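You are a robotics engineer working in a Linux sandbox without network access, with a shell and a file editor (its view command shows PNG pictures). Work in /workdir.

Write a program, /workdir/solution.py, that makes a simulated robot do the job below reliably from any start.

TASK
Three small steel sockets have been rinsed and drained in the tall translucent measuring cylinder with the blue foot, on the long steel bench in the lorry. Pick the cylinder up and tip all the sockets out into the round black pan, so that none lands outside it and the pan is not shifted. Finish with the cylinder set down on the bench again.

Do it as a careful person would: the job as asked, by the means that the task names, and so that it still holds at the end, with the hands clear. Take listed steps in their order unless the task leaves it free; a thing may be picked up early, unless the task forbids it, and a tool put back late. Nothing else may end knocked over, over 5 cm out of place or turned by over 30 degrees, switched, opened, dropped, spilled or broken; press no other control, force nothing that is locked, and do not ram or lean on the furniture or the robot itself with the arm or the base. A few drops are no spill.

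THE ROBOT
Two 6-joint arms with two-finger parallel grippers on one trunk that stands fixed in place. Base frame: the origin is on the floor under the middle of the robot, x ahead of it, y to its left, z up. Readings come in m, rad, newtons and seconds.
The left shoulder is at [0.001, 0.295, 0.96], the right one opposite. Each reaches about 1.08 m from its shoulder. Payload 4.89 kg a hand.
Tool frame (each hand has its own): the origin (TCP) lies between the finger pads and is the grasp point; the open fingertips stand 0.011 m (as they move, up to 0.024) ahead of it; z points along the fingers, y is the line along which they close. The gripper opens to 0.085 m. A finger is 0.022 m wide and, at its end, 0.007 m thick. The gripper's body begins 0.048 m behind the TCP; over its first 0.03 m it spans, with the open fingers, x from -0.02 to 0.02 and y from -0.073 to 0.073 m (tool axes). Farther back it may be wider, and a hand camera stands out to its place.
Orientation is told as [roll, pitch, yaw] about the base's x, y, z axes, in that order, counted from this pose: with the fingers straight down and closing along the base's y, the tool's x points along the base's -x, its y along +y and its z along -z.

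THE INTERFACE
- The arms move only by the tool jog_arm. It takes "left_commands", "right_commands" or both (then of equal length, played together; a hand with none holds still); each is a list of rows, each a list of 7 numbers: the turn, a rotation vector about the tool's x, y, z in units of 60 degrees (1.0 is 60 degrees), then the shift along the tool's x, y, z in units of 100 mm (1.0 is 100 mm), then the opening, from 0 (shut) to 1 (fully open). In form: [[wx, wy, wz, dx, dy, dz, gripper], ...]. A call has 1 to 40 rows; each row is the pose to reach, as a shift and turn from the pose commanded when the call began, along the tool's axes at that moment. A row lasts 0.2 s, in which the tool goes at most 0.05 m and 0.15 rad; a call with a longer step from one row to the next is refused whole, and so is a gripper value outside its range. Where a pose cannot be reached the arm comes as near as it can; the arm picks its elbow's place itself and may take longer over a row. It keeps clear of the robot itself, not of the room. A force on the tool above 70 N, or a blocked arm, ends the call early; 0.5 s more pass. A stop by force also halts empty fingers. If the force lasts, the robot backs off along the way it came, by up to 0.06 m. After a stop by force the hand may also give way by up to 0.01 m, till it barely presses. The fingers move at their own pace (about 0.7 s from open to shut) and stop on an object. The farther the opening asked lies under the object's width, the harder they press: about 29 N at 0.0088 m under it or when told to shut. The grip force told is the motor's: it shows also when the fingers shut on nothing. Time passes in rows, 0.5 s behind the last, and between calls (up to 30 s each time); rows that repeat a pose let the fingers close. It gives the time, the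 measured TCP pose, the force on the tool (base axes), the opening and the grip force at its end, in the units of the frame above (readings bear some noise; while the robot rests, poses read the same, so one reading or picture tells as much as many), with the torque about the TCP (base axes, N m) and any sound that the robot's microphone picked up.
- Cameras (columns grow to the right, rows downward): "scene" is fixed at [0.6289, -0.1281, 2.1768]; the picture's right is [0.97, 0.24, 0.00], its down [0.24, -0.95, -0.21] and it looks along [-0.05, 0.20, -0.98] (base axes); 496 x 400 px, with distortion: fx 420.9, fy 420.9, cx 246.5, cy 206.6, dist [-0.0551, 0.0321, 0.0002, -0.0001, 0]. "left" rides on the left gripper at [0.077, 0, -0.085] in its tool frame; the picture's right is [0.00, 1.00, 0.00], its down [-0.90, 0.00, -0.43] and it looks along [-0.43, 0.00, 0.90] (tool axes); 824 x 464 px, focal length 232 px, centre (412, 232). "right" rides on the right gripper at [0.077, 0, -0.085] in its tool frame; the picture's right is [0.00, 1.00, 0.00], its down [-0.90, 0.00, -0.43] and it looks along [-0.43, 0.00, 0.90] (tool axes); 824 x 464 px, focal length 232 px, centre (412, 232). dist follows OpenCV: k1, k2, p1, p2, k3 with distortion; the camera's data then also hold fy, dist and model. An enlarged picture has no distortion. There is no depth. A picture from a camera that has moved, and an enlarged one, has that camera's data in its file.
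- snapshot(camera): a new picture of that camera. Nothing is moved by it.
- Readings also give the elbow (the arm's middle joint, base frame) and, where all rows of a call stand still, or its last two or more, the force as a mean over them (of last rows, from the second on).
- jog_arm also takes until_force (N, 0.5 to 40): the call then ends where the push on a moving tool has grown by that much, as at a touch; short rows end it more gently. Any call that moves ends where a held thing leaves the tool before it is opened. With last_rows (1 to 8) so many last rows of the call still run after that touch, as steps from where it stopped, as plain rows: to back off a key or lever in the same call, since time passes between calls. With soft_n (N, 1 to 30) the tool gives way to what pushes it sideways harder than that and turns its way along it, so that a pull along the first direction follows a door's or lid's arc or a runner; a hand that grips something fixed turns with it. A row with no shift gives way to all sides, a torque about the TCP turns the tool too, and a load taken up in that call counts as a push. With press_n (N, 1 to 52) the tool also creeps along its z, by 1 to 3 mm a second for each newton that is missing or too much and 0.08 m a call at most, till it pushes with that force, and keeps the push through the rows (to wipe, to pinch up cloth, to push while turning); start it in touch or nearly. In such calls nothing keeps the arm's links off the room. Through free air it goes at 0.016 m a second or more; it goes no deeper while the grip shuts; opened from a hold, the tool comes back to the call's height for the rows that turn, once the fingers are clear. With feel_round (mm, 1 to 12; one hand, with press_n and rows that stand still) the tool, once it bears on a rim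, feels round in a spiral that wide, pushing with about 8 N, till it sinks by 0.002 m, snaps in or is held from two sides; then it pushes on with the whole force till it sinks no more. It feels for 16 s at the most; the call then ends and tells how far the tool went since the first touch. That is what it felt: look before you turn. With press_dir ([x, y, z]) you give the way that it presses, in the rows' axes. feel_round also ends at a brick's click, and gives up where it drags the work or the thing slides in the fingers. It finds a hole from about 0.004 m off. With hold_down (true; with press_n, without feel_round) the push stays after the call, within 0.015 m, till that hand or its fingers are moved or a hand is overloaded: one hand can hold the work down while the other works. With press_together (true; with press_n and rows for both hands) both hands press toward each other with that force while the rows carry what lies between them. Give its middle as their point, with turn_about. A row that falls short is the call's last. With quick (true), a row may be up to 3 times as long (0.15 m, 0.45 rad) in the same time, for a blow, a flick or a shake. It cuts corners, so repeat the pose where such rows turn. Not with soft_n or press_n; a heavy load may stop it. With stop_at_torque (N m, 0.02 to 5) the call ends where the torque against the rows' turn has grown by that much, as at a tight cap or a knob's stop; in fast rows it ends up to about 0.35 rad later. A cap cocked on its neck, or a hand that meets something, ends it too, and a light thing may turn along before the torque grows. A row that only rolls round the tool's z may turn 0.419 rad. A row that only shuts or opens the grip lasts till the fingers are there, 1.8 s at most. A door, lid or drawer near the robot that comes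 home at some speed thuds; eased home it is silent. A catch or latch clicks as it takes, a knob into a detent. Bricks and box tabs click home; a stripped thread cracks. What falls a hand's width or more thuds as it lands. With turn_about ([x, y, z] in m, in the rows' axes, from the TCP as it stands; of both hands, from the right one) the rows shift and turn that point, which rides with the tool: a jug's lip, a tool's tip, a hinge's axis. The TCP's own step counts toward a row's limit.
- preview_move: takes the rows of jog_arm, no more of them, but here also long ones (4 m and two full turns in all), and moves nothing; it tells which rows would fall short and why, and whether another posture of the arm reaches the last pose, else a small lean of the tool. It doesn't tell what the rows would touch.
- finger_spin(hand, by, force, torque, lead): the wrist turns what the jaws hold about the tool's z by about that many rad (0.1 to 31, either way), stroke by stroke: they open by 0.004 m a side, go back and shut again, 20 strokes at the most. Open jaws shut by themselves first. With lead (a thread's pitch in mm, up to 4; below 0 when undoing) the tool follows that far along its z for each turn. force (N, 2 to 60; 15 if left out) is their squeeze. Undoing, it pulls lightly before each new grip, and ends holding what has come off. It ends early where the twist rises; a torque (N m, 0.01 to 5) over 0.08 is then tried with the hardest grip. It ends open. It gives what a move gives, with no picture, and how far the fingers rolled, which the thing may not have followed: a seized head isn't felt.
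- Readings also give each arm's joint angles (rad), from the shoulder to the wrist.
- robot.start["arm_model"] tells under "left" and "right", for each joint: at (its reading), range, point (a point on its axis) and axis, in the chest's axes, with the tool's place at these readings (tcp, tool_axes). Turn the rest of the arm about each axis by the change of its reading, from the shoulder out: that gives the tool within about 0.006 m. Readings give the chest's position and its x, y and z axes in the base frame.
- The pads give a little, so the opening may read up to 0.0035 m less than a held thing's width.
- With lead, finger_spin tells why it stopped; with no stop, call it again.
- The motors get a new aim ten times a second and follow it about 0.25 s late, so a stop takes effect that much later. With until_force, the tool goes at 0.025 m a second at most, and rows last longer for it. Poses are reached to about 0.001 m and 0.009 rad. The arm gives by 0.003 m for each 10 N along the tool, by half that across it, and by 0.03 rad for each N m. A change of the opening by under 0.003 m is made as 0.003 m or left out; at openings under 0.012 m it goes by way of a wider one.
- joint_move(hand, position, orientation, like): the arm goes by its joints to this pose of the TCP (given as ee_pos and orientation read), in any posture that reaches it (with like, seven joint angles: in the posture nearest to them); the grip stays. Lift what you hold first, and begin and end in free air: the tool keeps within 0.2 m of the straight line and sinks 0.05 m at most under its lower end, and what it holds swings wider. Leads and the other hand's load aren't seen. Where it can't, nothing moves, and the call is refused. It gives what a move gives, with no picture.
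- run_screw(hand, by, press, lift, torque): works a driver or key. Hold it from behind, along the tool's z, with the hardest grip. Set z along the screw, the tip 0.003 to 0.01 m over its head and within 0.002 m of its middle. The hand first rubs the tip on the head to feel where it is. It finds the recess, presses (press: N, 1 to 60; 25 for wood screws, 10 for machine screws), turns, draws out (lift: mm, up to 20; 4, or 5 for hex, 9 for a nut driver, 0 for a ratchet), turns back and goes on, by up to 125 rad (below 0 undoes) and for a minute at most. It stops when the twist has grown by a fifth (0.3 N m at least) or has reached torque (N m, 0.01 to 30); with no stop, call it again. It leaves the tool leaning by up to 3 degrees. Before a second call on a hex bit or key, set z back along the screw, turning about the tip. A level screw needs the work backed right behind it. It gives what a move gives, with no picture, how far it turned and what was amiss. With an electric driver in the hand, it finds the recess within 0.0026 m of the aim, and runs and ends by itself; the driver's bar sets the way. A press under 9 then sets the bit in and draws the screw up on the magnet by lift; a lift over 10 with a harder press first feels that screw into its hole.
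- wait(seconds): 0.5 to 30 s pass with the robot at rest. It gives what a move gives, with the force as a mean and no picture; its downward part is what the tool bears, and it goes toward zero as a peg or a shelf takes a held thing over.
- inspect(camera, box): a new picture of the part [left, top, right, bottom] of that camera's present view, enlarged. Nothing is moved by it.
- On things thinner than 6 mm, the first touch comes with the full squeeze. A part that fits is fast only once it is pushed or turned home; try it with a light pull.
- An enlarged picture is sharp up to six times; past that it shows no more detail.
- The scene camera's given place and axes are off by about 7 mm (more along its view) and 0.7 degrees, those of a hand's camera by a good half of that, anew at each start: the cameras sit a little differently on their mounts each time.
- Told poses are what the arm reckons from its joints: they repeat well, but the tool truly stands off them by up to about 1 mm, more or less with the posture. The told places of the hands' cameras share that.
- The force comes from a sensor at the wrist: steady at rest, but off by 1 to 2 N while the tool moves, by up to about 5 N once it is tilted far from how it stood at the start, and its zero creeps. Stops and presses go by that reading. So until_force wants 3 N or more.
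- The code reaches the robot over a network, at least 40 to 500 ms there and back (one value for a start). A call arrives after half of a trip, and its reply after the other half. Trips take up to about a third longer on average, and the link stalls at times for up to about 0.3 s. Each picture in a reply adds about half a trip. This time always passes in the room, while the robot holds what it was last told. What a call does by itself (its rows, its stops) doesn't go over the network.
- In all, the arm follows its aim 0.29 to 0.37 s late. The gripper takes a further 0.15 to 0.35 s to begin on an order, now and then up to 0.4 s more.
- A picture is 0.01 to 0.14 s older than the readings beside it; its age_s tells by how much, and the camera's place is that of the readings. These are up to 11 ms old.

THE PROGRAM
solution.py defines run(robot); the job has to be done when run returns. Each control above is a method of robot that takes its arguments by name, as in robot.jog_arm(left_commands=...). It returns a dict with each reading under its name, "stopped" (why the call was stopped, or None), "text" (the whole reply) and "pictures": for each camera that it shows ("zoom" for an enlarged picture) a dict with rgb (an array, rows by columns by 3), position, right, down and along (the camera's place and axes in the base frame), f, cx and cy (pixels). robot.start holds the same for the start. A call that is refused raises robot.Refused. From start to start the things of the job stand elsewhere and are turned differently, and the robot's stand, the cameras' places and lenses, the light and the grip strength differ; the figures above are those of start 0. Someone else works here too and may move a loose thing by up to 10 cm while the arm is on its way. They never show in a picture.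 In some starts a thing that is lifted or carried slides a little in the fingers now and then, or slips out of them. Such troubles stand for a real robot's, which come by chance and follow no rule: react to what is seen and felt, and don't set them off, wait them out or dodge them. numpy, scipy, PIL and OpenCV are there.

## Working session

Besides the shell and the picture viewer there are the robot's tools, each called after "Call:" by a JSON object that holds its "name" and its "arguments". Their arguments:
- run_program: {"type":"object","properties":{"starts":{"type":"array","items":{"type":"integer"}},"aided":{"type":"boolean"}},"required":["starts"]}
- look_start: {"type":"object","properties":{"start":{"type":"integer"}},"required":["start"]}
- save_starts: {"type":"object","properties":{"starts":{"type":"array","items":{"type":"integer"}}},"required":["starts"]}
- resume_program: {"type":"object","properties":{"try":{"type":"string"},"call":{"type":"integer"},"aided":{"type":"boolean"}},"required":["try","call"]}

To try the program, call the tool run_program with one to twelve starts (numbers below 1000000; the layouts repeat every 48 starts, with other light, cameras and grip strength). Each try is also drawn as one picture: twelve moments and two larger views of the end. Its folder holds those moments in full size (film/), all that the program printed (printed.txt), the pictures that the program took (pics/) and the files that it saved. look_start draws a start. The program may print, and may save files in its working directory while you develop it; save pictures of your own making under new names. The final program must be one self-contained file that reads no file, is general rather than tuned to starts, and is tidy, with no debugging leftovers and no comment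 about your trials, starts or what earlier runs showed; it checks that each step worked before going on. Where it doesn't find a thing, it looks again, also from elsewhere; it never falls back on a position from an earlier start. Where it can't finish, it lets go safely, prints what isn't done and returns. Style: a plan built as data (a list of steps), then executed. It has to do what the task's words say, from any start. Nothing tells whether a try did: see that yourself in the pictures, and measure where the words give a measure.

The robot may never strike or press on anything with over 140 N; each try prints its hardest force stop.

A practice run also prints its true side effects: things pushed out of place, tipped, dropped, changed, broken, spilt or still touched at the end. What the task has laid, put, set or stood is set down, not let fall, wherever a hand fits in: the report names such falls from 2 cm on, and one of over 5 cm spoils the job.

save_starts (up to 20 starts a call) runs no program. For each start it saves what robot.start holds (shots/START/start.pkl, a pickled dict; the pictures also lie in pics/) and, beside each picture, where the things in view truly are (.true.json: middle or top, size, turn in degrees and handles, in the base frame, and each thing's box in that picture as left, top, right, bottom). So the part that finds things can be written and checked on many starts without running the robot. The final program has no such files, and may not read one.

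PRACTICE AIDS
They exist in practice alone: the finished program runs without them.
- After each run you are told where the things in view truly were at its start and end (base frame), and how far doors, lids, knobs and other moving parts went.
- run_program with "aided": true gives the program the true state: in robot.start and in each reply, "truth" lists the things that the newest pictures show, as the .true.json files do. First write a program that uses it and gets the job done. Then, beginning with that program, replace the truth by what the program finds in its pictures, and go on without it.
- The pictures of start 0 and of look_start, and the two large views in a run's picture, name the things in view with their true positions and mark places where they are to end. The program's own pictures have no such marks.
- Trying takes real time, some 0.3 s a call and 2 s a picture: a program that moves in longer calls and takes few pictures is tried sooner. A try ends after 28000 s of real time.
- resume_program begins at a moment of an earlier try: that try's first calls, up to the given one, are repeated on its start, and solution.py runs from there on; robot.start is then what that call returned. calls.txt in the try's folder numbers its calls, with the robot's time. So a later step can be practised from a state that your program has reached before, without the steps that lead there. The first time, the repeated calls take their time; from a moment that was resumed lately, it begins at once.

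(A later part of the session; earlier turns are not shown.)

View /workdir/dev/m0.png

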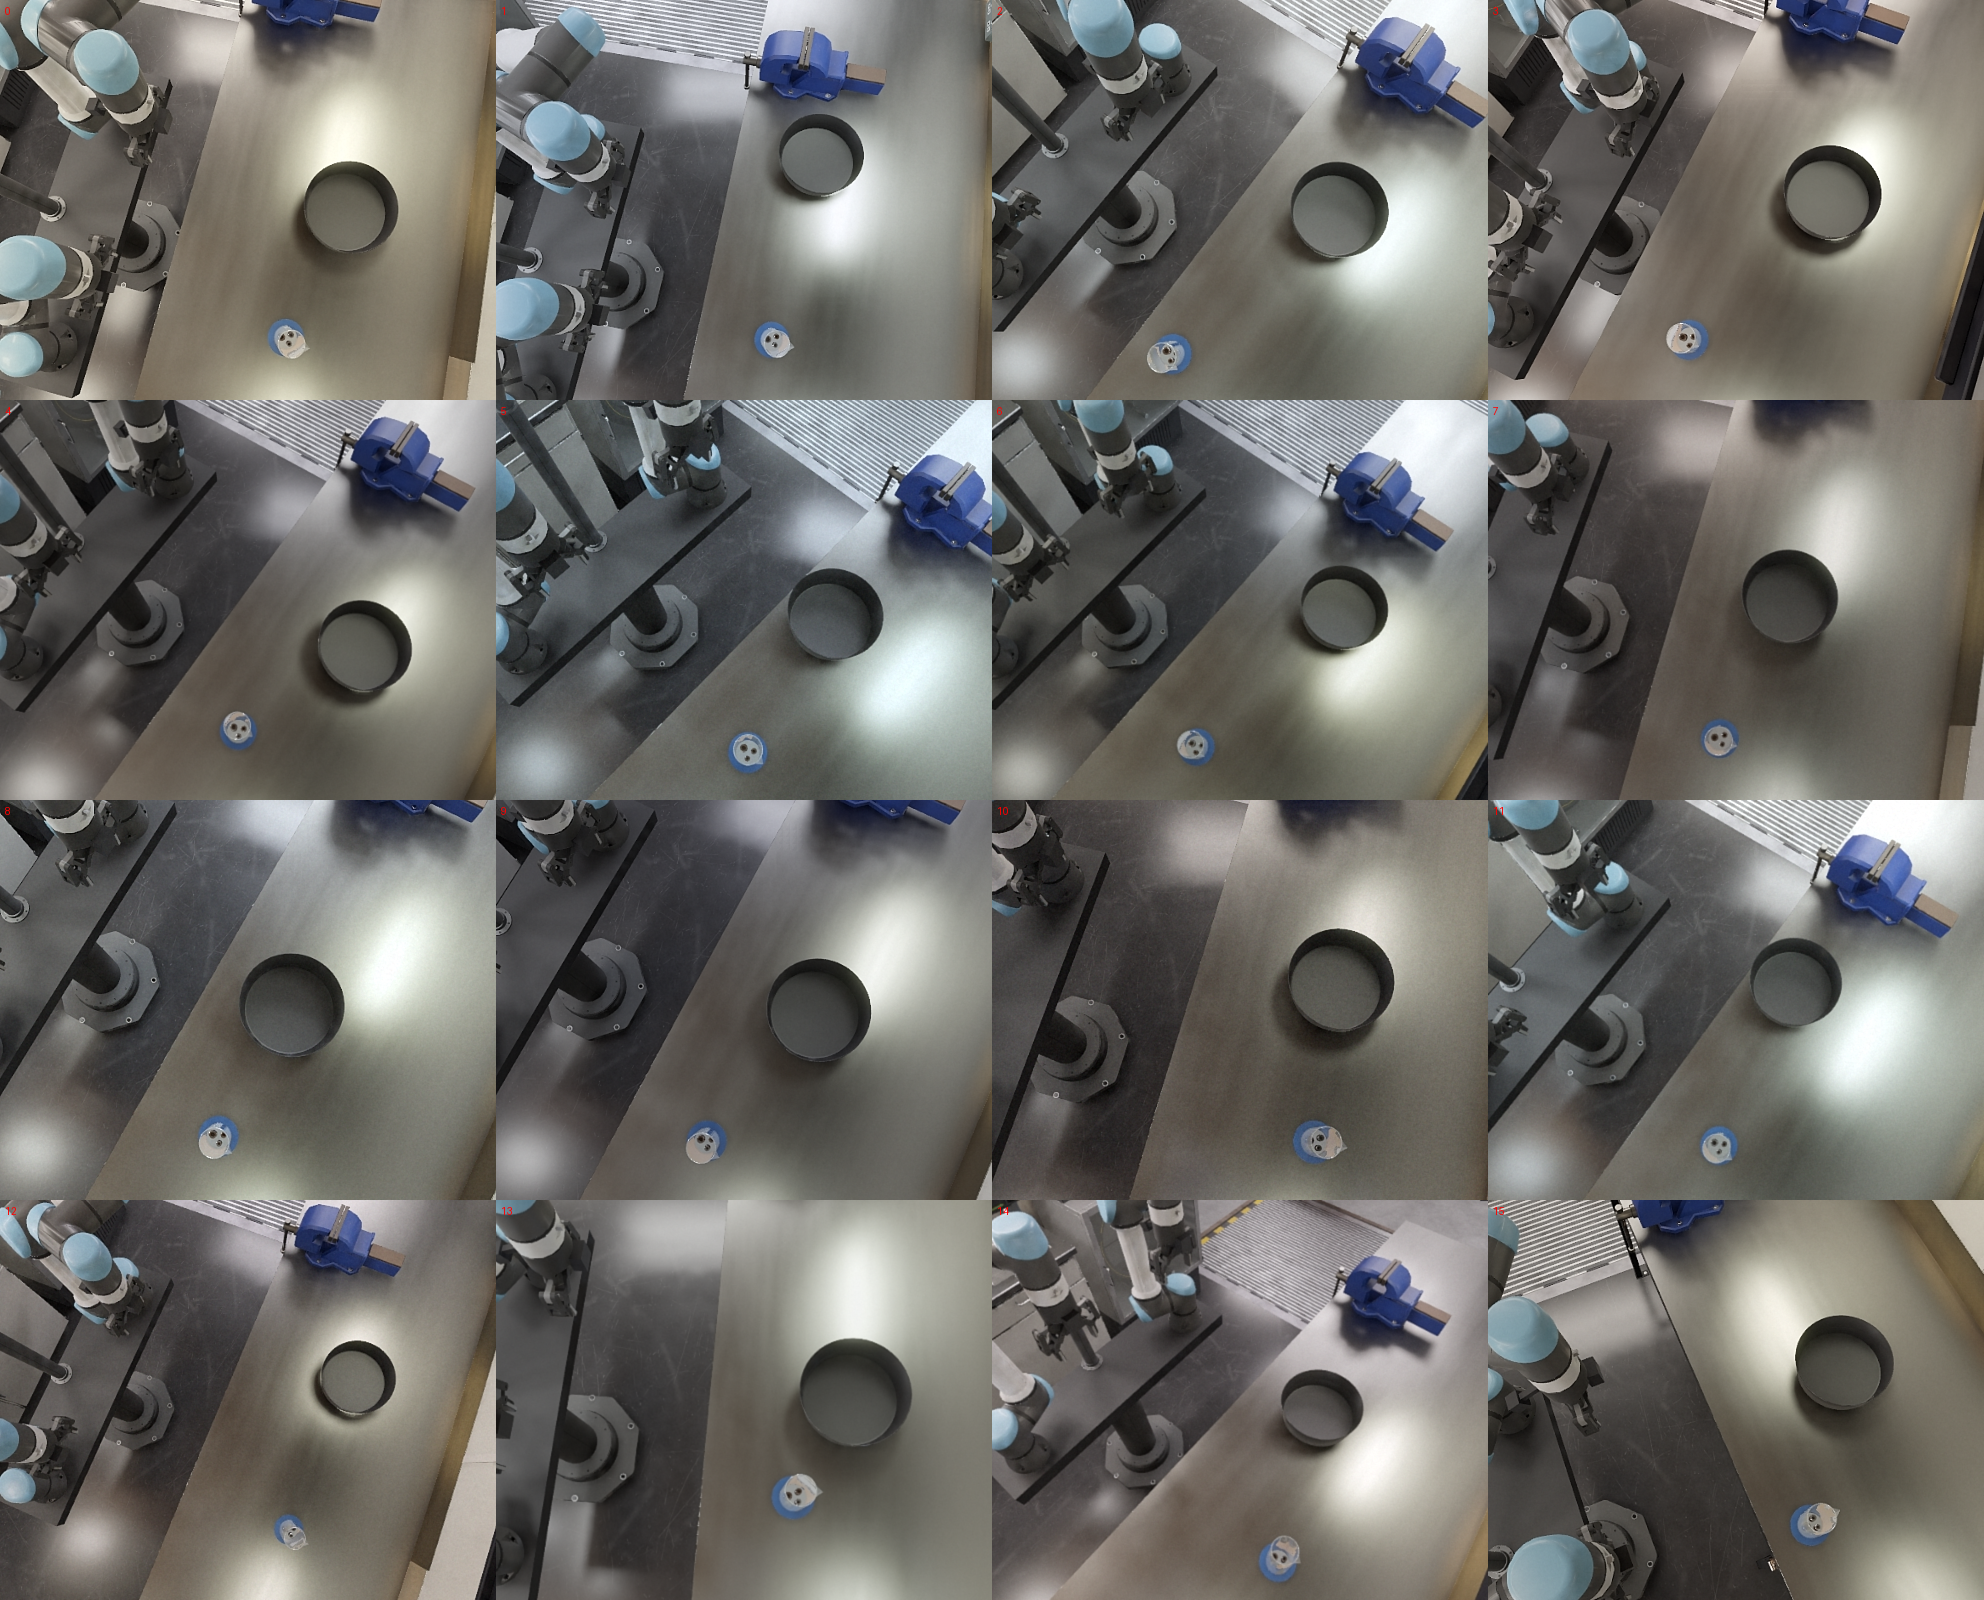

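View /workdir/dev/m1.png

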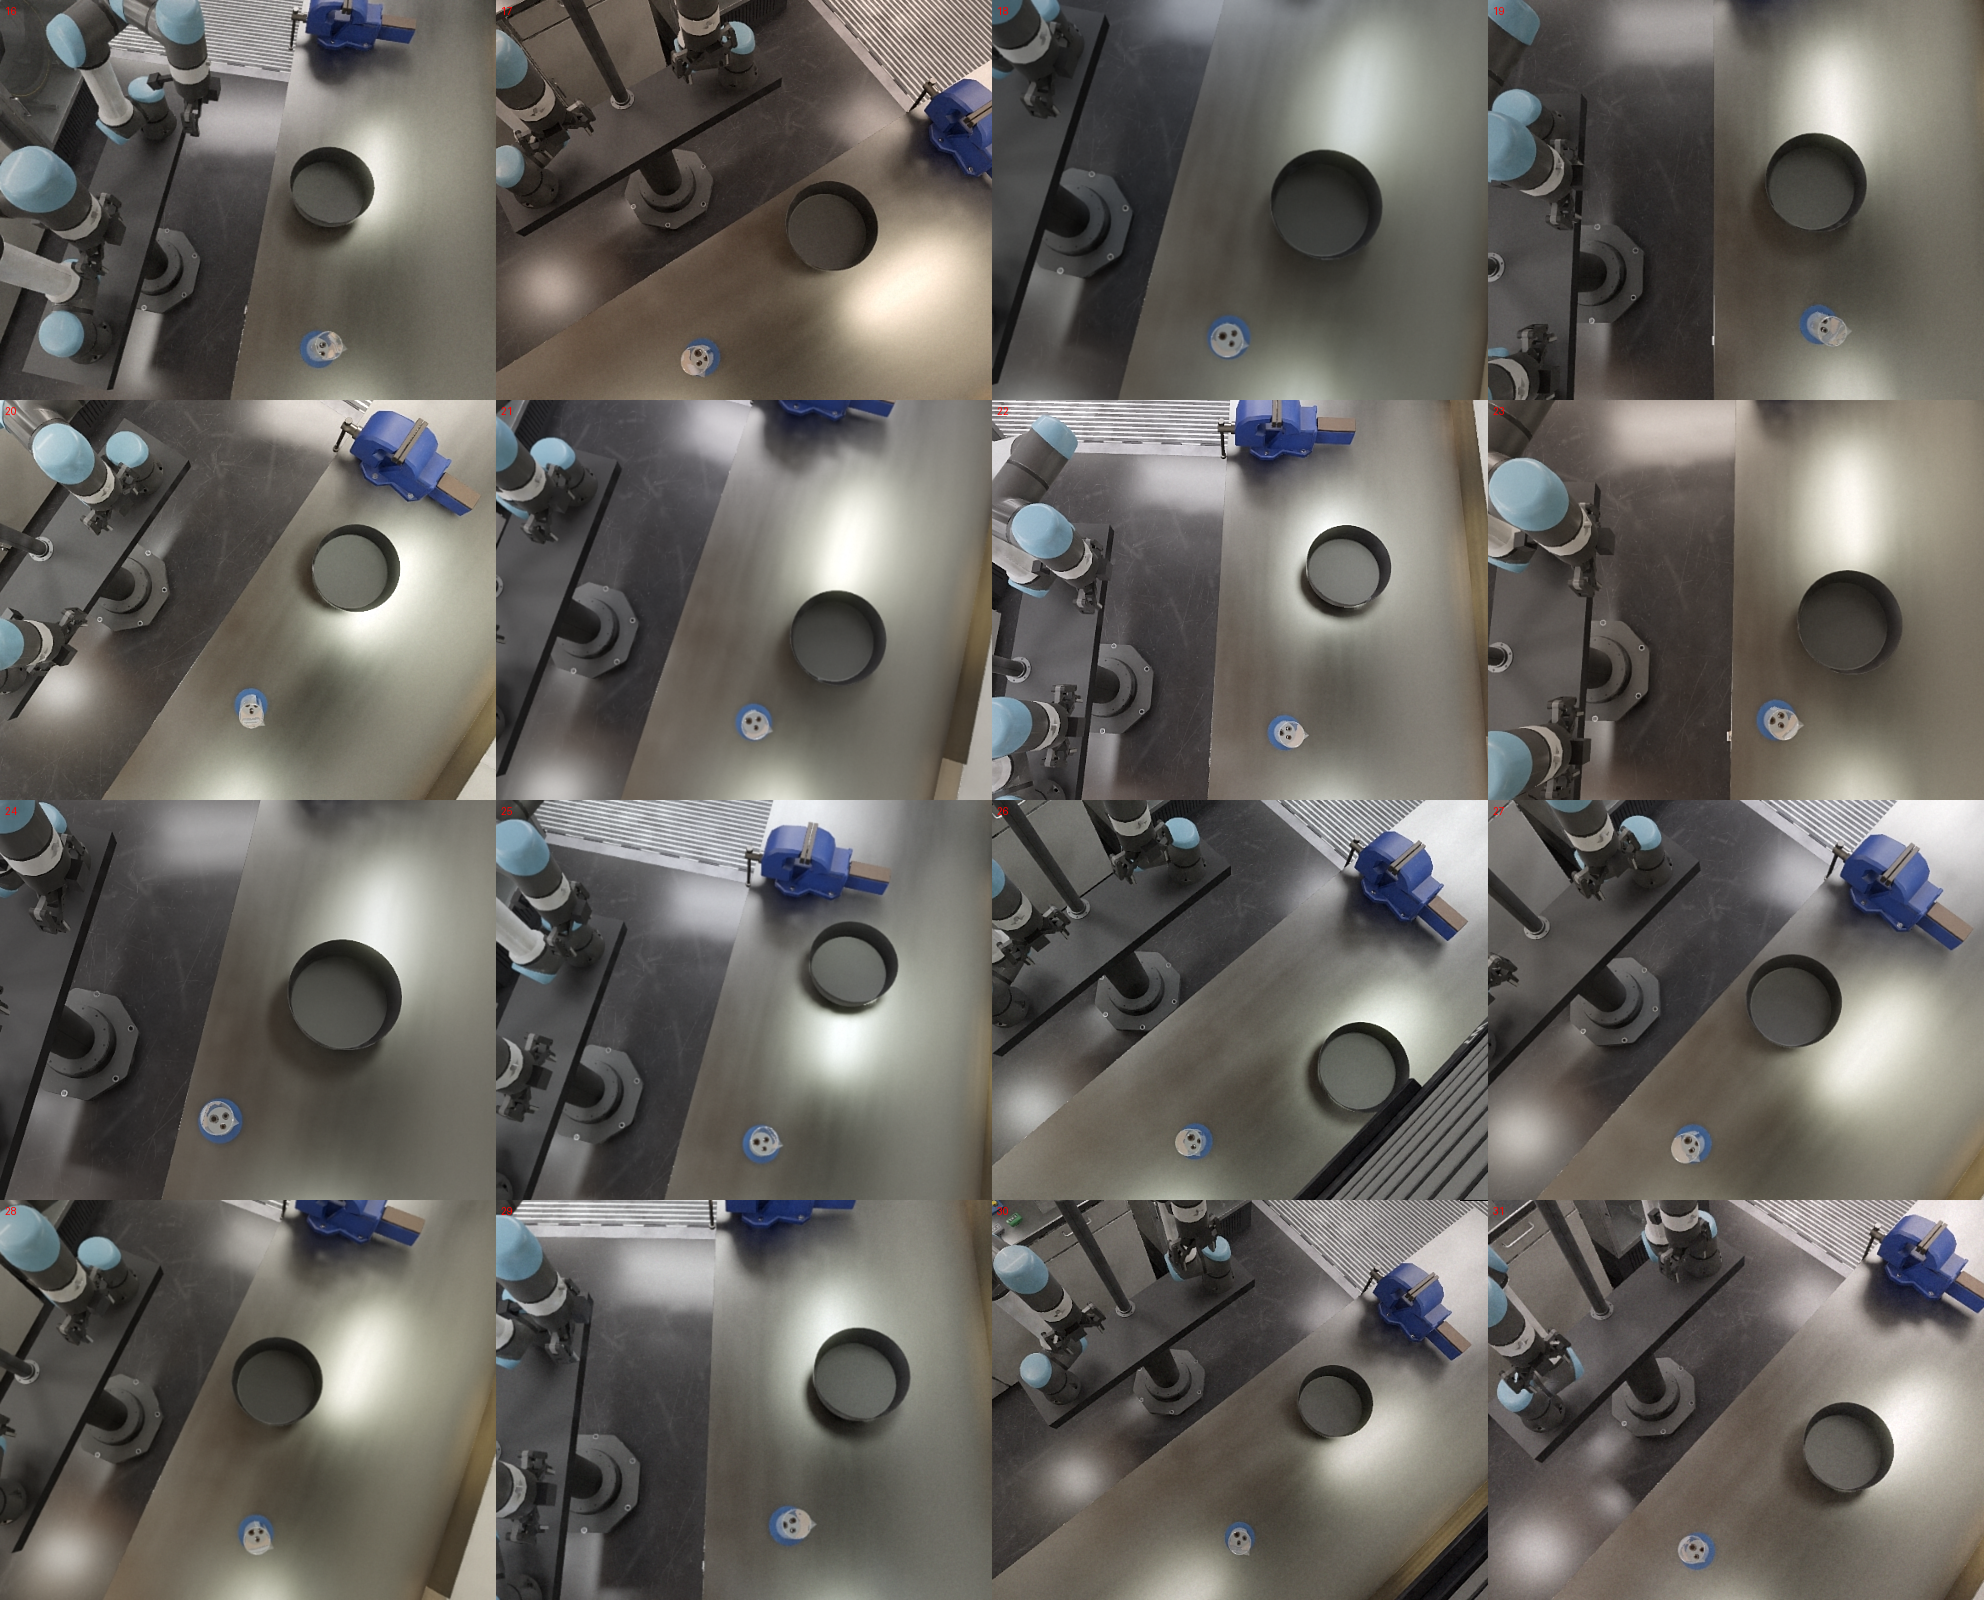

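Call:
{"name": "look_start", "arguments": {"start": 12}}

```text
time: 0.0
left_ee_pos: [0.3462, 0.1746, 1.3829]
left_orientation: [0.0, -0.002, 0.0]
left_wrist_force: [0.0, 0.0, 0.0]
left_torque: [0.0, 0.0, 0.0]
left_gripper_width: 0.0853
left_grip_force: 0.1
left_joint angles: [0.346, -0.131, 0.0, 1.031, 0.902, 1.573, 0.346]
left_elbow: [0.0061, 0.4321, 1.381]
right_ee_pos: [0.3359, -0.1942, 1.3821]
right_orientation: [0.0, 0.0, 0.0]
right_wrist_force: [0.0, 0.0, 0.0]
right_torque: [0.0, 0.0, 0.0]
right_gripper_width: 0.0853
right_grip_force: 0.0
right_joint angles: [0.3, -0.176, 0.0, 1.07, 0.892, 1.571, 0.302]
right_elbow: [-0.0141, -0.4352, 1.3781]
chest position: [-0.0, -0.0, 0.9601]
chest axes: [[1.0, -0.0004, 0.0], [0.0004, 1.0, 0.0], [0.0, 0.0, 1.0]]
pictures: runs/004_start12/pics/000_scene.png, runs/004_start12/pics/000_right.png, runs/004_start12/pics/000_left.png
```

```bash
cd /workdir; cat > dev/kin.py <<'E'
import numpy as np
from scipy.spatial.transform import Rotation as Rot
UP=np.array([0,0,1.])
R0=np.diag([-1.,1,-1])
def unit(v): return np.asarray(v,float)/np.linalg.norm(v)
def rot(v): return Rot.from_rotvec(v).as_matrix()
def from_rpy(o): return Rot.from_euler('xyz',o).as_matrix()@R0
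def to_rpy(R):
    import warnings
    with warnings.catch_warnings():
        warnings.simplefilter('ignore')
        return Rot.from_matrix(R@R0).as_euler('xyz').tolist()
def fk(m,q,chest=np.array([0,0,.96])):
    p=np.array(m['tcp']);R=np.array(m['tool_axes']).T
    for i in range(6,-1,-1):
        Q=rot(np.array(m['axis'][i])*(q[i]-m['at'][i]));c=np.array(m['point'][i])
        p=c+Q@(p-c);R=Q@R
    return p+chest,R
class Arm:
    def __init__(s,m,chest):
        P=np.array(m['point'])+chest;A=np.array(m['axis']);tcp=np.array(m['tcp'])+chest
        s.side=np.sign(A[0][2]);s.base=P[0];n=A[1]
        flat=lambda v:np.linalg.norm(v-(v@n)*n)
        s.upper=flat(P[3]-P[1]);s.fore=flat(P[4]-P[3]);s.lateral=(tcp-P[0])@n
        s.knuckle=abs((P[6]-P[5])@A[5]);s.hand=abs((tcp-P[5])@A[6]);s.range=np.array(m['range'])
        s.off=[(p-P[0])@n for p in P]
    def ik(s,p,R,flip=-1):
        z=R[:,2];w=p-s.hand*z;v=w-s.base;r=np.hypot(*v[:2])
        if r<abs(s.lateral)+.05:return None
        th=np.arctan2(v[1],v[0])-np.arcsin(s.lateral/r)
        e=np.array([np.cos(th),np.sin(th),0]);n=np.array([-e[1],e[0],0])
        u=np.cross(z,n);sn=np.linalg.norm(u)
        if sn<1e-3:return None
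        u*=flip/sn
        k=w-s.knuckle*u-s.base;a,b=k@e,k[2]
        c=(a*a+b*b-s.upper**2-s.fore**2)/(2*s.upper*s.fore)
        if abs(c)>1:return None
        q3=np.arccos(c);q2=np.arctan2(a,b)-np.arctan2(s.fore*np.sin(q3),s.upper+s.fore*c)
        pitch=np.arctan2(-u[2],u@e)
        q4=(q2+q3-pitch-s.range[4,0])%(2*np.pi)+s.range[4,0]
        q5=np.arctan2(flip*sn,s.side*(z@n))
        q6=np.arctan2(s.side*(R[:,1]@u),-(R[:,0]@u))
        return np.array([s.side*th,q2,0,q3,q4,q5,q6])
if __name__=='__main__':
    import pickle
    d=pickle.load(open('shots/0/start.pkl','rb'))
    rng=np.random.default_rng(0)
    for h in('left','right'):
        m=d['arm_model'][h];a=Arm(m,np.array(d['chest position']));print(vars(a))
        for i in range(6):
            q=np.array([rng.uniform(-1,1),rng.uniform(0,1),0,rng.uniform(.3,2),rng.uniform(-1,3),rng.uniform(-2.5,2.5),rng.uniform(-3,3)])
            p,R=fk(m,q);print(q.round(2),(a.ik(p,R,np.sign(q[5]))-q).round(3))
E
python3 dev/kin.py
```

```text
{'side': np.float64(-1.0), 'base': array([0.06, 0.42, 0.96]), 'upper': np.float64(0.4249950050432705), 'fore': np.float64(0.39204083512669097), 'lateral': np.float64(-0.13416503999999999), 'knuckle': np.float64(0.09997497000000001), 'hand': np.float64(0.2420627600000002), 'range': array([[-2.96706,  2.96706],
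       [-1.65806,  1.95477],
       [ 0.     ,  0.     ],
       [ 0.03491,  2.86234],
       [-1.15192,  4.76475],
       [-2.96706,  2.96706],
       [-3.05433,  3.05433]]), 'off': [np.float64(0.0), np.float64(-0.13800479999999998), np.float64(-0.13800479999999998), np.float64(-0.006968430000000001), np.float64(-0.0070283699999999765), np.float64(-0.13398430999999997), np.float64(-0.13403208999999994)]}
[ 0.27  0.27  0.    0.37 -0.93  1.57  2.48] [-0.001 -0.001  0.     0.001  0.001  0.001  0.   ]
[ 0.21  0.73  0.    1.22  2.74  1.58 -2.98] [-0. -0.  0.  0.  0. -0. -0.]
[ 0.71  0.03  0.    1.54 -0.3   1.82  0.25] [-0. -0.  0.  0.  0.  0.  0.]
[-0.4   0.42  0.    0.35 -0.5   0.85  0.88] [-0.    -0.     0.     0.001  0.     0.    -0.   ]
[0.23 0.38 0.   2.   2.92 0.93 0.9 ] [-0. -0.  0.  0. -0. -0. -0.]
[ 0.38  0.39  0.    0.53  1.89  0.13 -1.14] [-0.    -0.001  0.     0.001 -0.001 -0.    -0.001]
{'side': np.float64(1.0), 'base': array([ 0.06, -0.42,  0.96]), 'upper': np.float64(0.42502624404341177), 'fore': np.float64(0.3919557755651476), 'lateral': np.float64(0.13388362), 'knuckle': np.float64(0.09997001), 'hand': np.float64(0.24204803999999977), 'range': array([[-2.96706,  2.96706],
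       [-1.65806,  1.95477],
       [ 0.     ,  0.     ],
       [ 0.03491,  2.86234],
       [-1.15192,  4.76475],
       [-2.96706,  2.96706],
       [-3.05433,  3.05433]]), 'off': [np.float64(0.0), np.float64(0.1379679), np.float64(0.1379679), np.float64(0.006972579999999982), np.float64(0.0069715200000000045), np.float64(0.13394656), np.float64(0.1339764)]}
[-0.03  0.89  0.    1.89  0.43  0.36 -1.07] [ 0.     0.001  0.    -0.001 -0.    -0.    -0.   ]
[ 0.19  0.34  0.    0.97  2.56 -1.36  0.74] [ 0. -0.  0.  0.  0.  0.  0.]
[-0.83  0.83  0.    1.64 -0.04  1.88 -2.65] [ 0.  0.  0. -0.  0. -0. -0.]
[-0.33  0.15  0.    1.07  2.19 -1.35 -2.69] [-0.    -0.     0.     0.001  0.     0.     0.   ]
[-0.19  0.2   0.    0.45  1.32 -1.01  1.03] [ 0. -0.  0. -0. -0.  0. -0.]
[-0.6   0.94  0.    0.92 -0.58  0.65  2.56] [ 0.     0.001  0.    -0.001 -0.    -0.    -0.   ]
```

```bash
cd /workdir; sed '/^if __name__/,$d' dev/kin.py > dev/kinlib.txt; cat dev/kinlib.txt - > solution.py <<'E'
def level(az,pitch=0.):
    z=np.array([np.cos(az)*np.cos(pitch),np.sin(az)*np.cos(pitch),-np.sin(pitch)])
    y=unit(np.cross(z,UP));return np.array([np.cross(y,z),y,z]).T
def run(robot):
    st=robot.start
    T={t['name']:t for t in st['truth']} if isinstance(st['truth'],list) else st['truth']
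    print(T)
    c=np.array(T['measuring cylinder']['centre'])
    robot.inspect(camera='scene',box=T['measuring cylinder']['box'] if False else [250,300,330,380])
    A=Arm(st['arm_model']['right'],np.array(st['chest position']))
    def jm(p,R,flip):
        q=A.ik(np.array(p),R,flip);print('want',q)
        try:
            r=robot.joint_move(hand='right',position=list(map(float,p)),orientation=to_rpy(R),like=q.tolist());print(r['text']);print(r.keys())
        except robot.Refused as e: print('REF',e)
    jm([.4,-.45,1.45],R0,1)
    jm([.5,-.35,1.45],level(0),-1)
    robot.snapshot(camera='right');robot.snapshot(camera='scene')
    jm([.5,-.35,1.55],level(0,-.5),-1)
    robot.snapshot(camera='right')
    jm([.55,-.35,1.45],level(.9,0),-1)
    robot.snapshot(camera='right')
    jm(c+[-.13,0,.1],level(0,0),-1)
    jm(c+[-.13,0,.01],level(0,0),-1)
    robot.snapshot(camera='right');robot.snapshot(camera='scene')
    robot.inspect(camera='right',box=[312,80,512,340])
E
```

```text
(no output)
```

Call:
{"name": "run_program", "arguments": {"starts": [0], "aided": true}}

```text
start 0: the program ran to its end; ended at 9 s after 14 calls; force stops 0; side effects: none; picture: runs/005_start0/film.png
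truly, at the start (base frame, m): measuring cylinder middle [0.736, -0.201, 1.131], turned 180.0 degrees; drain pan middle [0.821, 0.155, 1.086], turned -63.0 degrees; 6 mm socket middle [0.745, -0.212, 1.069], turned 180.0 degrees; 7 mm socket middle [0.745, -0.19, 1.069], turned 180.0 degrees; 10 mm socket middle [0.723, -0.201, 1.069], turned 180.0 degrees
truly, at the end (base frame, m): measuring cylinder middle [0.736, -0.201, 1.131], turned 180.0 degrees; drain pan middle [0.821, 0.155, 1.086], turned -63.0 degrees; 6 mm socket middle [0.745, -0.212, 1.069], turned 180.0 degrees; 7 mm socket middle [0.745, -0.19, 1.069], turned 180.0 degrees; 10 mm socket middle [0.723, -0.201, 1.069], turned 180.0 degrees
95883  3.22132474 -0.04894579
  3.14159265]
REF it found no way there; nothing moved
want [ 0.25890174 -0.09084972  0.          1.79548745  0.1338414  -1.82969806
  0.        ]
time: 7.5
left_ee_pos: [0.3665, 0.1283, 1.3825]
left_orientation: [0.0, 0.0, -0.002]
left_wrist_force: [-0.2, -0.3, -0.2]
left_torque: [0.06, -0.02, -0.01]
left_gripper_width: 0.0852
left_grip_force: 0.1
left_joint angles: [0.438, -0.021, 0.0, 0.934, 0.913, 1.571, 0.436]
left_elbow: [0.0491, 0.4169, 1.3848]
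right_ee_pos: [0.6057, -0.2006, 1.2307]
right_orientation: [2.224, 1.569, -0.914]
right_wrist_force: [-2.0, 0.9, 2.8]
right_torque: [-0.07, 0.38, -0.15]
right_gripper_width: 0.0852
right_grip_force: 0.0
right_joint angles: [0.258, -0.093, 0.0, 1.798, 0.136, -1.827, -0.002]
right_elbow: [0.0201, -0.4229, 1.3829]
chest position: [-0.0001, -0.0, 0.96]
chest axes: [[1.0, 0.0, 0.0001], [0.0, 1.0, 0.0], [-0.0001, 0.0, 1.0]]
dict_keys(['stopped', 'text', 'time', 'left_ee_pos', 'left_orientation', 'left_wrist_force', 'left_torque', 'left_gripper_width', 'left_grip_force', 'left_joint angles', 'left_elbow', 'right_ee_pos', 'right_orientation', 'right_wrist_force', 'right_torque', 'right_gripper_width', 'right_grip_force', 'right_joint angles', 'right_elbow', 'chest position', 'chest axes', 'truth', 'pictures'])
want [ 0.25890174 -0.03467321  0.          1.98112255  0.37565302 -1.82969806
  0.        ]
time: 8.6
left_ee_pos: [0.3666, 0.1283, 1.3825]
left_orientation: [0.0, 0.0, -0.002]
left_wrist_force: [0.1, -0.5, -0.1]
left_torque: [0.08, 0.01, -0.01]
left_gripper_width: 0.0852
left_grip_force: 0.1
left_joint angles: [0.438, -0.021, 0.0, 0.934, 0.913, 1.571, 0.436]
left_elbow: [0.0491, 0.4169, 1.3848]
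right_ee_pos: [0.6059, -0.2016, 1.1407]
right_orientation: [2.562, 1.567, -0.578]
right_wrist_force: [-1.7, 0.8, 2.9]
right_torque: [-0.04, 0.4, -0.13]
right_gripper_width: 0.0852
right_grip_force: 0.0
right_joint angles: [0.257, -0.037, 0.0, 1.984, 0.38, -1.826, -0.003]
right_elbow: [0.043, -0.4169, 1.3851]
chest position: [-0.0, -0.0, 0.96]
chest axes: [[1.0, 0.0, 0.0], [0.0, 1.0, 0.0], [0.0, 0.0, 1.0]]
dict_keys(['stopped', 'text', 'time', 'left_ee_pos', 'left_orientation', 'left_wrist_force', 'left_torque', 'left_gripper_width', 'left_grip_force', 'left_joint angles', 'left_elbow', 'right_ee_pos', 'right_orientation', 'right_wrist_force', 'right_torque', 'right_gripper_width', 'right_grip_force', 'right_joint angles', 'right_elbow', 'chest position', 'chest axes', 'truth', 'pictures'])
```

```bash
cd /workdir; R=runs/005_start0; cat $R/calls.txt | cut -c1-200; grep -E "want|REF|right_ee|right_joint|^time" $R/printed.txt; ls $R $R/pics $R/film
```

```text
1 0.1 s inspect
2 2.0 s joint_move
3 2.2 s snapshot
4 2.3 s snapshot
5 2.5 s snapshot
6 2.7 s snapshot
7 7.5 s joint_move
8 8.6 s joint_move
9 8.7 s snapshot
10 8.9 s snapshot
11 9.0 s inspect
want [-0.49108523 -0.06698819  0.          0.73389402  0.66690583  1.57079633
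time: 2.0
right_ee_pos: [0.4001, -0.45, 1.4497]
right_joint angles: [-0.494, -0.068, 0.0, 0.737, 0.667, 1.567, -0.494]
dict_keys(['stopped', 'text', 'time', 'left_ee_pos', 'left_orientation', 'left_wrist_force', 'left_torque', 'left_gripper_width', 'left_grip_force', 'left_joint angles', 'left_elbow', 'right_ee_pos', 'right_orientation', 'right_wrist_force', 'right_torque', 'right_gripper_width', 'right_grip_force', 'right_joint angles', 'right_elbow', 'chest position', 'chest axes', 'truth', 'pictures'])
want [-0.35154616 -0.42185846  0.          1.45060871 -0.54204607 -1.21925017
REF it found no way there; nothing moved
want [-0.29875381 -0.48552329  0.          1.56523171  0.02820484 -1.30953592
REF it found no way there; nothing moved
want [-0.71974212 -0.13343041  0.          1.78395883  3.22132474 -0.04894579
REF it found no way there; nothing moved
want [ 0.25890174 -0.09084972  0.          1.79548745  0.1338414  -1.82969806
time: 7.5
right_ee_pos: [0.6057, -0.2006, 1.2307]
right_joint angles: [0.258, -0.093, 0.0, 1.798, 0.136, -1.827, -0.002]
dict_keys(['stopped', 'text', 'time', 'left_ee_pos', 'left_orientation', 'left_wrist_force', 'left_torque', 'left_gripper_width', 'left_grip_force', 'left_joint angles', 'left_elbow', 'right_ee_pos', 'right_orientation', 'right_wrist_force', 'right_torque', 'right_gripper_width', 'right_grip_force', 'right_joint angles', 'right_elbow', 'chest position', 'chest axes', 'truth', 'pictures'])
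want [ 0.25890174 -0.03467321  0.          1.98112255  0.37565302 -1.82969806
time: 8.6
right_ee_pos: [0.6059, -0.2016, 1.1407]
right_joint angles: [0.257, -0.037, 0.0, 1.984, 0.38, -1.826, -0.003]
dict_keys(['stopped', 'text', 'time', 'left_ee_pos', 'left_orientation', 'left_wrist_force', 'left_torque', 'left_gripper_width', 'left_grip_force', 'left_joint angles', 'left_elbow', 'right_ee_pos', 'right_orientation', 'right_wrist_force', 'right_torque', 'right_gripper_width', 'right_grip_force', 'right_joint angles', 'right_elbow', 'chest position', 'chest axes', 'truth', 'pictures'])
runs/005_start0:
calls.txt
film
film.png
pics
printed.txt
solution.py

runs/005_start0/film:
00_0s.png
01_0s.png
02_2s.png
03_2s.png
04_2s.png
05_7s.png
06_7s.png
07_9s.png
08_9s.png
09_9s.png
10_9s.png
11_9s.png

runs/005_start0/pics:
000_left.json
000_left.png
000_right.json
000_right.png
000_scene.json
000_scene.png
001_zoom.json
001_zoom.png
004_right.json
004_right.png
005_scene.json
005_scene.png
007_right.json
007_right.png
009_right.json
009_right.png
013_right.json
013_right.png
014_scene.json
014_scene.png
015_zoom.json
015_zoom.png
```

View /workdir/runs/005_start0/film.png

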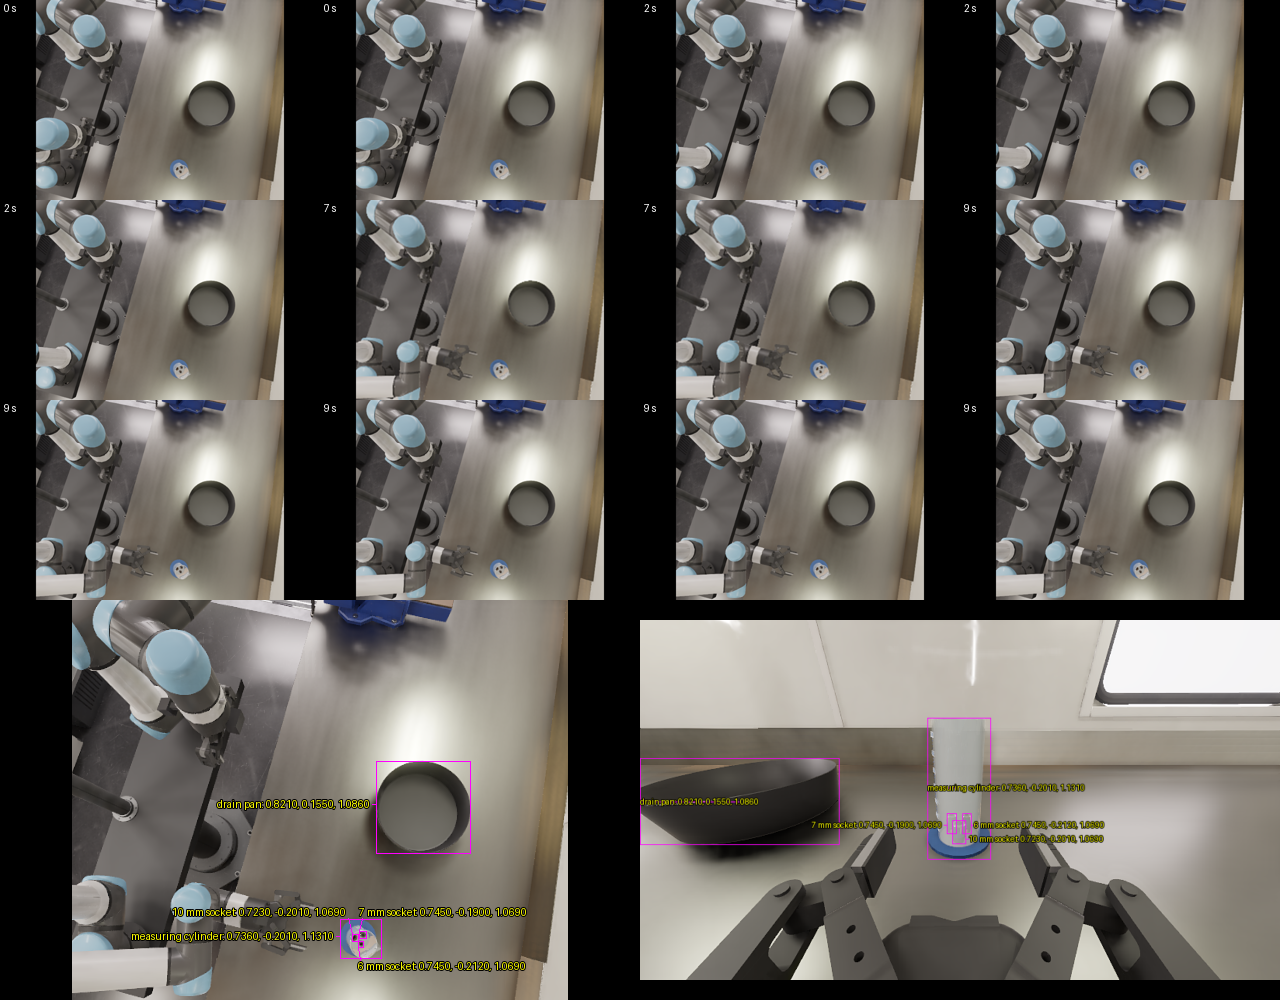

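```bash
cd /workdir; R=runs/005_start0/pics; cat $R/001_zoom.json; echo; cat $R/015_zoom.json; echo; cat $R/013_right.json; python3 -c "
from PIL import Image
a=[Image.open('$R/'+n) for n in('001_zoom.png','015_zoom.png','013_right.png')];print([i.size for i in a])
W=Image.new('RGB',(a[0].width+a[1].width,max(a[0].height,a[1].height)));W.paste(a[0],(0,0));W.paste(a[1],(a[0].width,0));W.save('dev/t.png')"
```

```text
{"position": [0.6289, -0.1281, 2.1768], "right": [0.9704, 0.2415, 0.0], "down": [0.2362, -0.9489, -0.2091], "along": [-0.0505, 0.2029, -0.9779], "f": 2035.7, "cx": 35.5, "cy": -453.0, "age_s": 0.024}
{"position": [0.5211, -0.2015, 1.2173], "right": [0.0017, -1.0, 0.0011], "down": [-0.4289, -0.0018, -0.9033], "along": [0.9033, 0.0011, -0.4289], "f": 414.6, "cx": 412.0, "cy": 271.3, "age_s": 0.047}
{"position": [0.521, -0.2014, 1.2171], "right": [0.0017, -1.0, 0.0011], "down": [-0.4281, -0.0018, -0.9037], "along": [0.9037, 0.001, -0.4281], "f": 232.3, "cx": 412.0, "cy": 232.0, "age_s": 0.03}[(496, 394), (824, 464), (824, 464)]
```

View /workdir/dev/t.png

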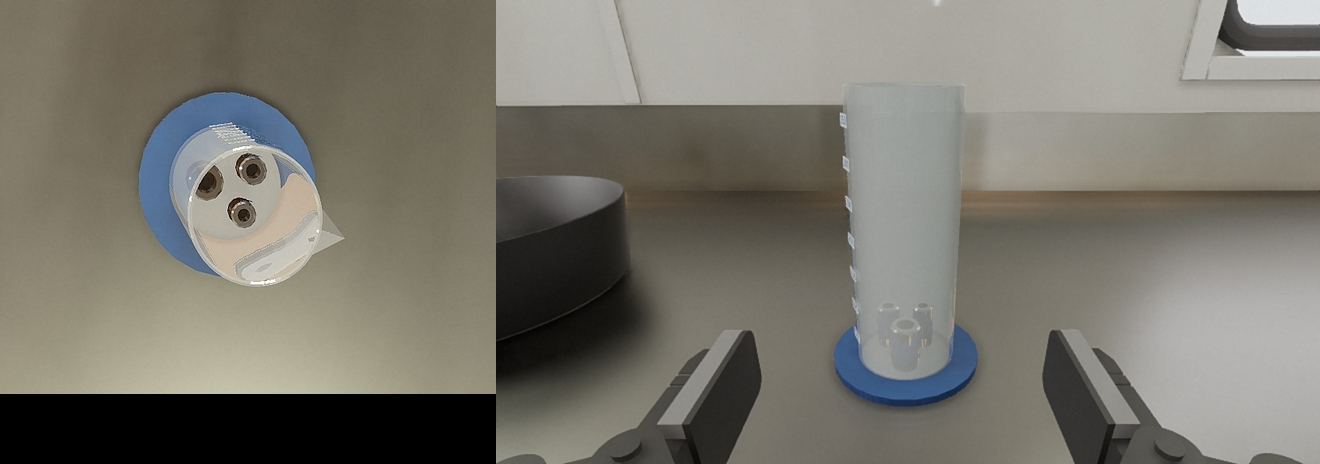

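View /workdir/runs/005_start0/pics/013_right.png

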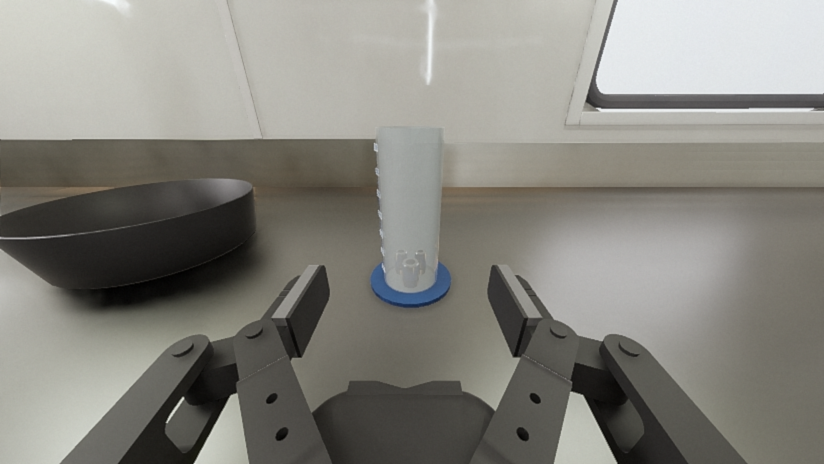

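```bash
cd /workdir; cat > dev/vis0.py <<'E'
import pickle,json,numpy as np,cv2
def project(pic,P):
    d=np.asarray(P,float)-pic['position'];z=d@pic['along'];z=np.where(z>1e-3,z,np.nan)
    x,y=d@pic['right']/z,d@pic['down']/z
    if 'dist' in pic:
        k1,k2,p1,p2,k3=pic['dist'];r=x*x+y*y;g=1+r*(k1+r*(k2+r*k3))
        x,y=x*g+2*p1*x*y+p2*(r+2*x*x),y*g+p1*(r+2*y*y)+2*p2*x*y
    return np.stack([pic['cx']+pic['f']*x,pic['cy']+pic.get('fy',pic['f'])*y],-1)
def top(pic,z,xs,ys):
    X,Y=np.meshgrid(xs,ys,indexing='ij');uv=np.nan_to_num(project(pic,np.stack([X,Y,0*X+z],-1)),nan=-9).astype(np.float32)-.5
    return cv2.remap(pic['rgb'],uv[...,0],uv[...,1],cv2.INTER_LINEAR)
def load(s):
    d=pickle.load(open(f'shots/{s}/start.pkl','rb'))
    return d,{t['name']:t for t in json.load(open(f'shots/{s}/pics/000_scene.true.json'))['things']}
if __name__=='__main__':
    xs=np.arange(1.4,.3,-.004);ys=np.arange(1.1,-.6,-.004);rows=[]
    for s in(1,11,20,25,14,26):
        d,T=load(s);r=[]
        for c in('scene','left'):
            im=top(d['pictures'][c],1.051,xs,ys)
            for x in np.arange(.4,1.4,.1): im[int((1.4-x)/.004),::4]=(255,0,0)
            for y in np.arange(-.5,1.05,.1): im[::4,int((1.1-y)/.004)]=(255,255,0) if abs(y-.5)<.01 or abs(y)<.01 else (255,0,0)
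            r.append(im)
        rows.append(np.hstack(r))
    cv2.imwrite('dev/t.png',np.hstack([np.vstack(rows[:3]),np.vstack(rows[3:])])[...,::-1])
E
python3 dev/vis0.py
```

```text
(no output)
```

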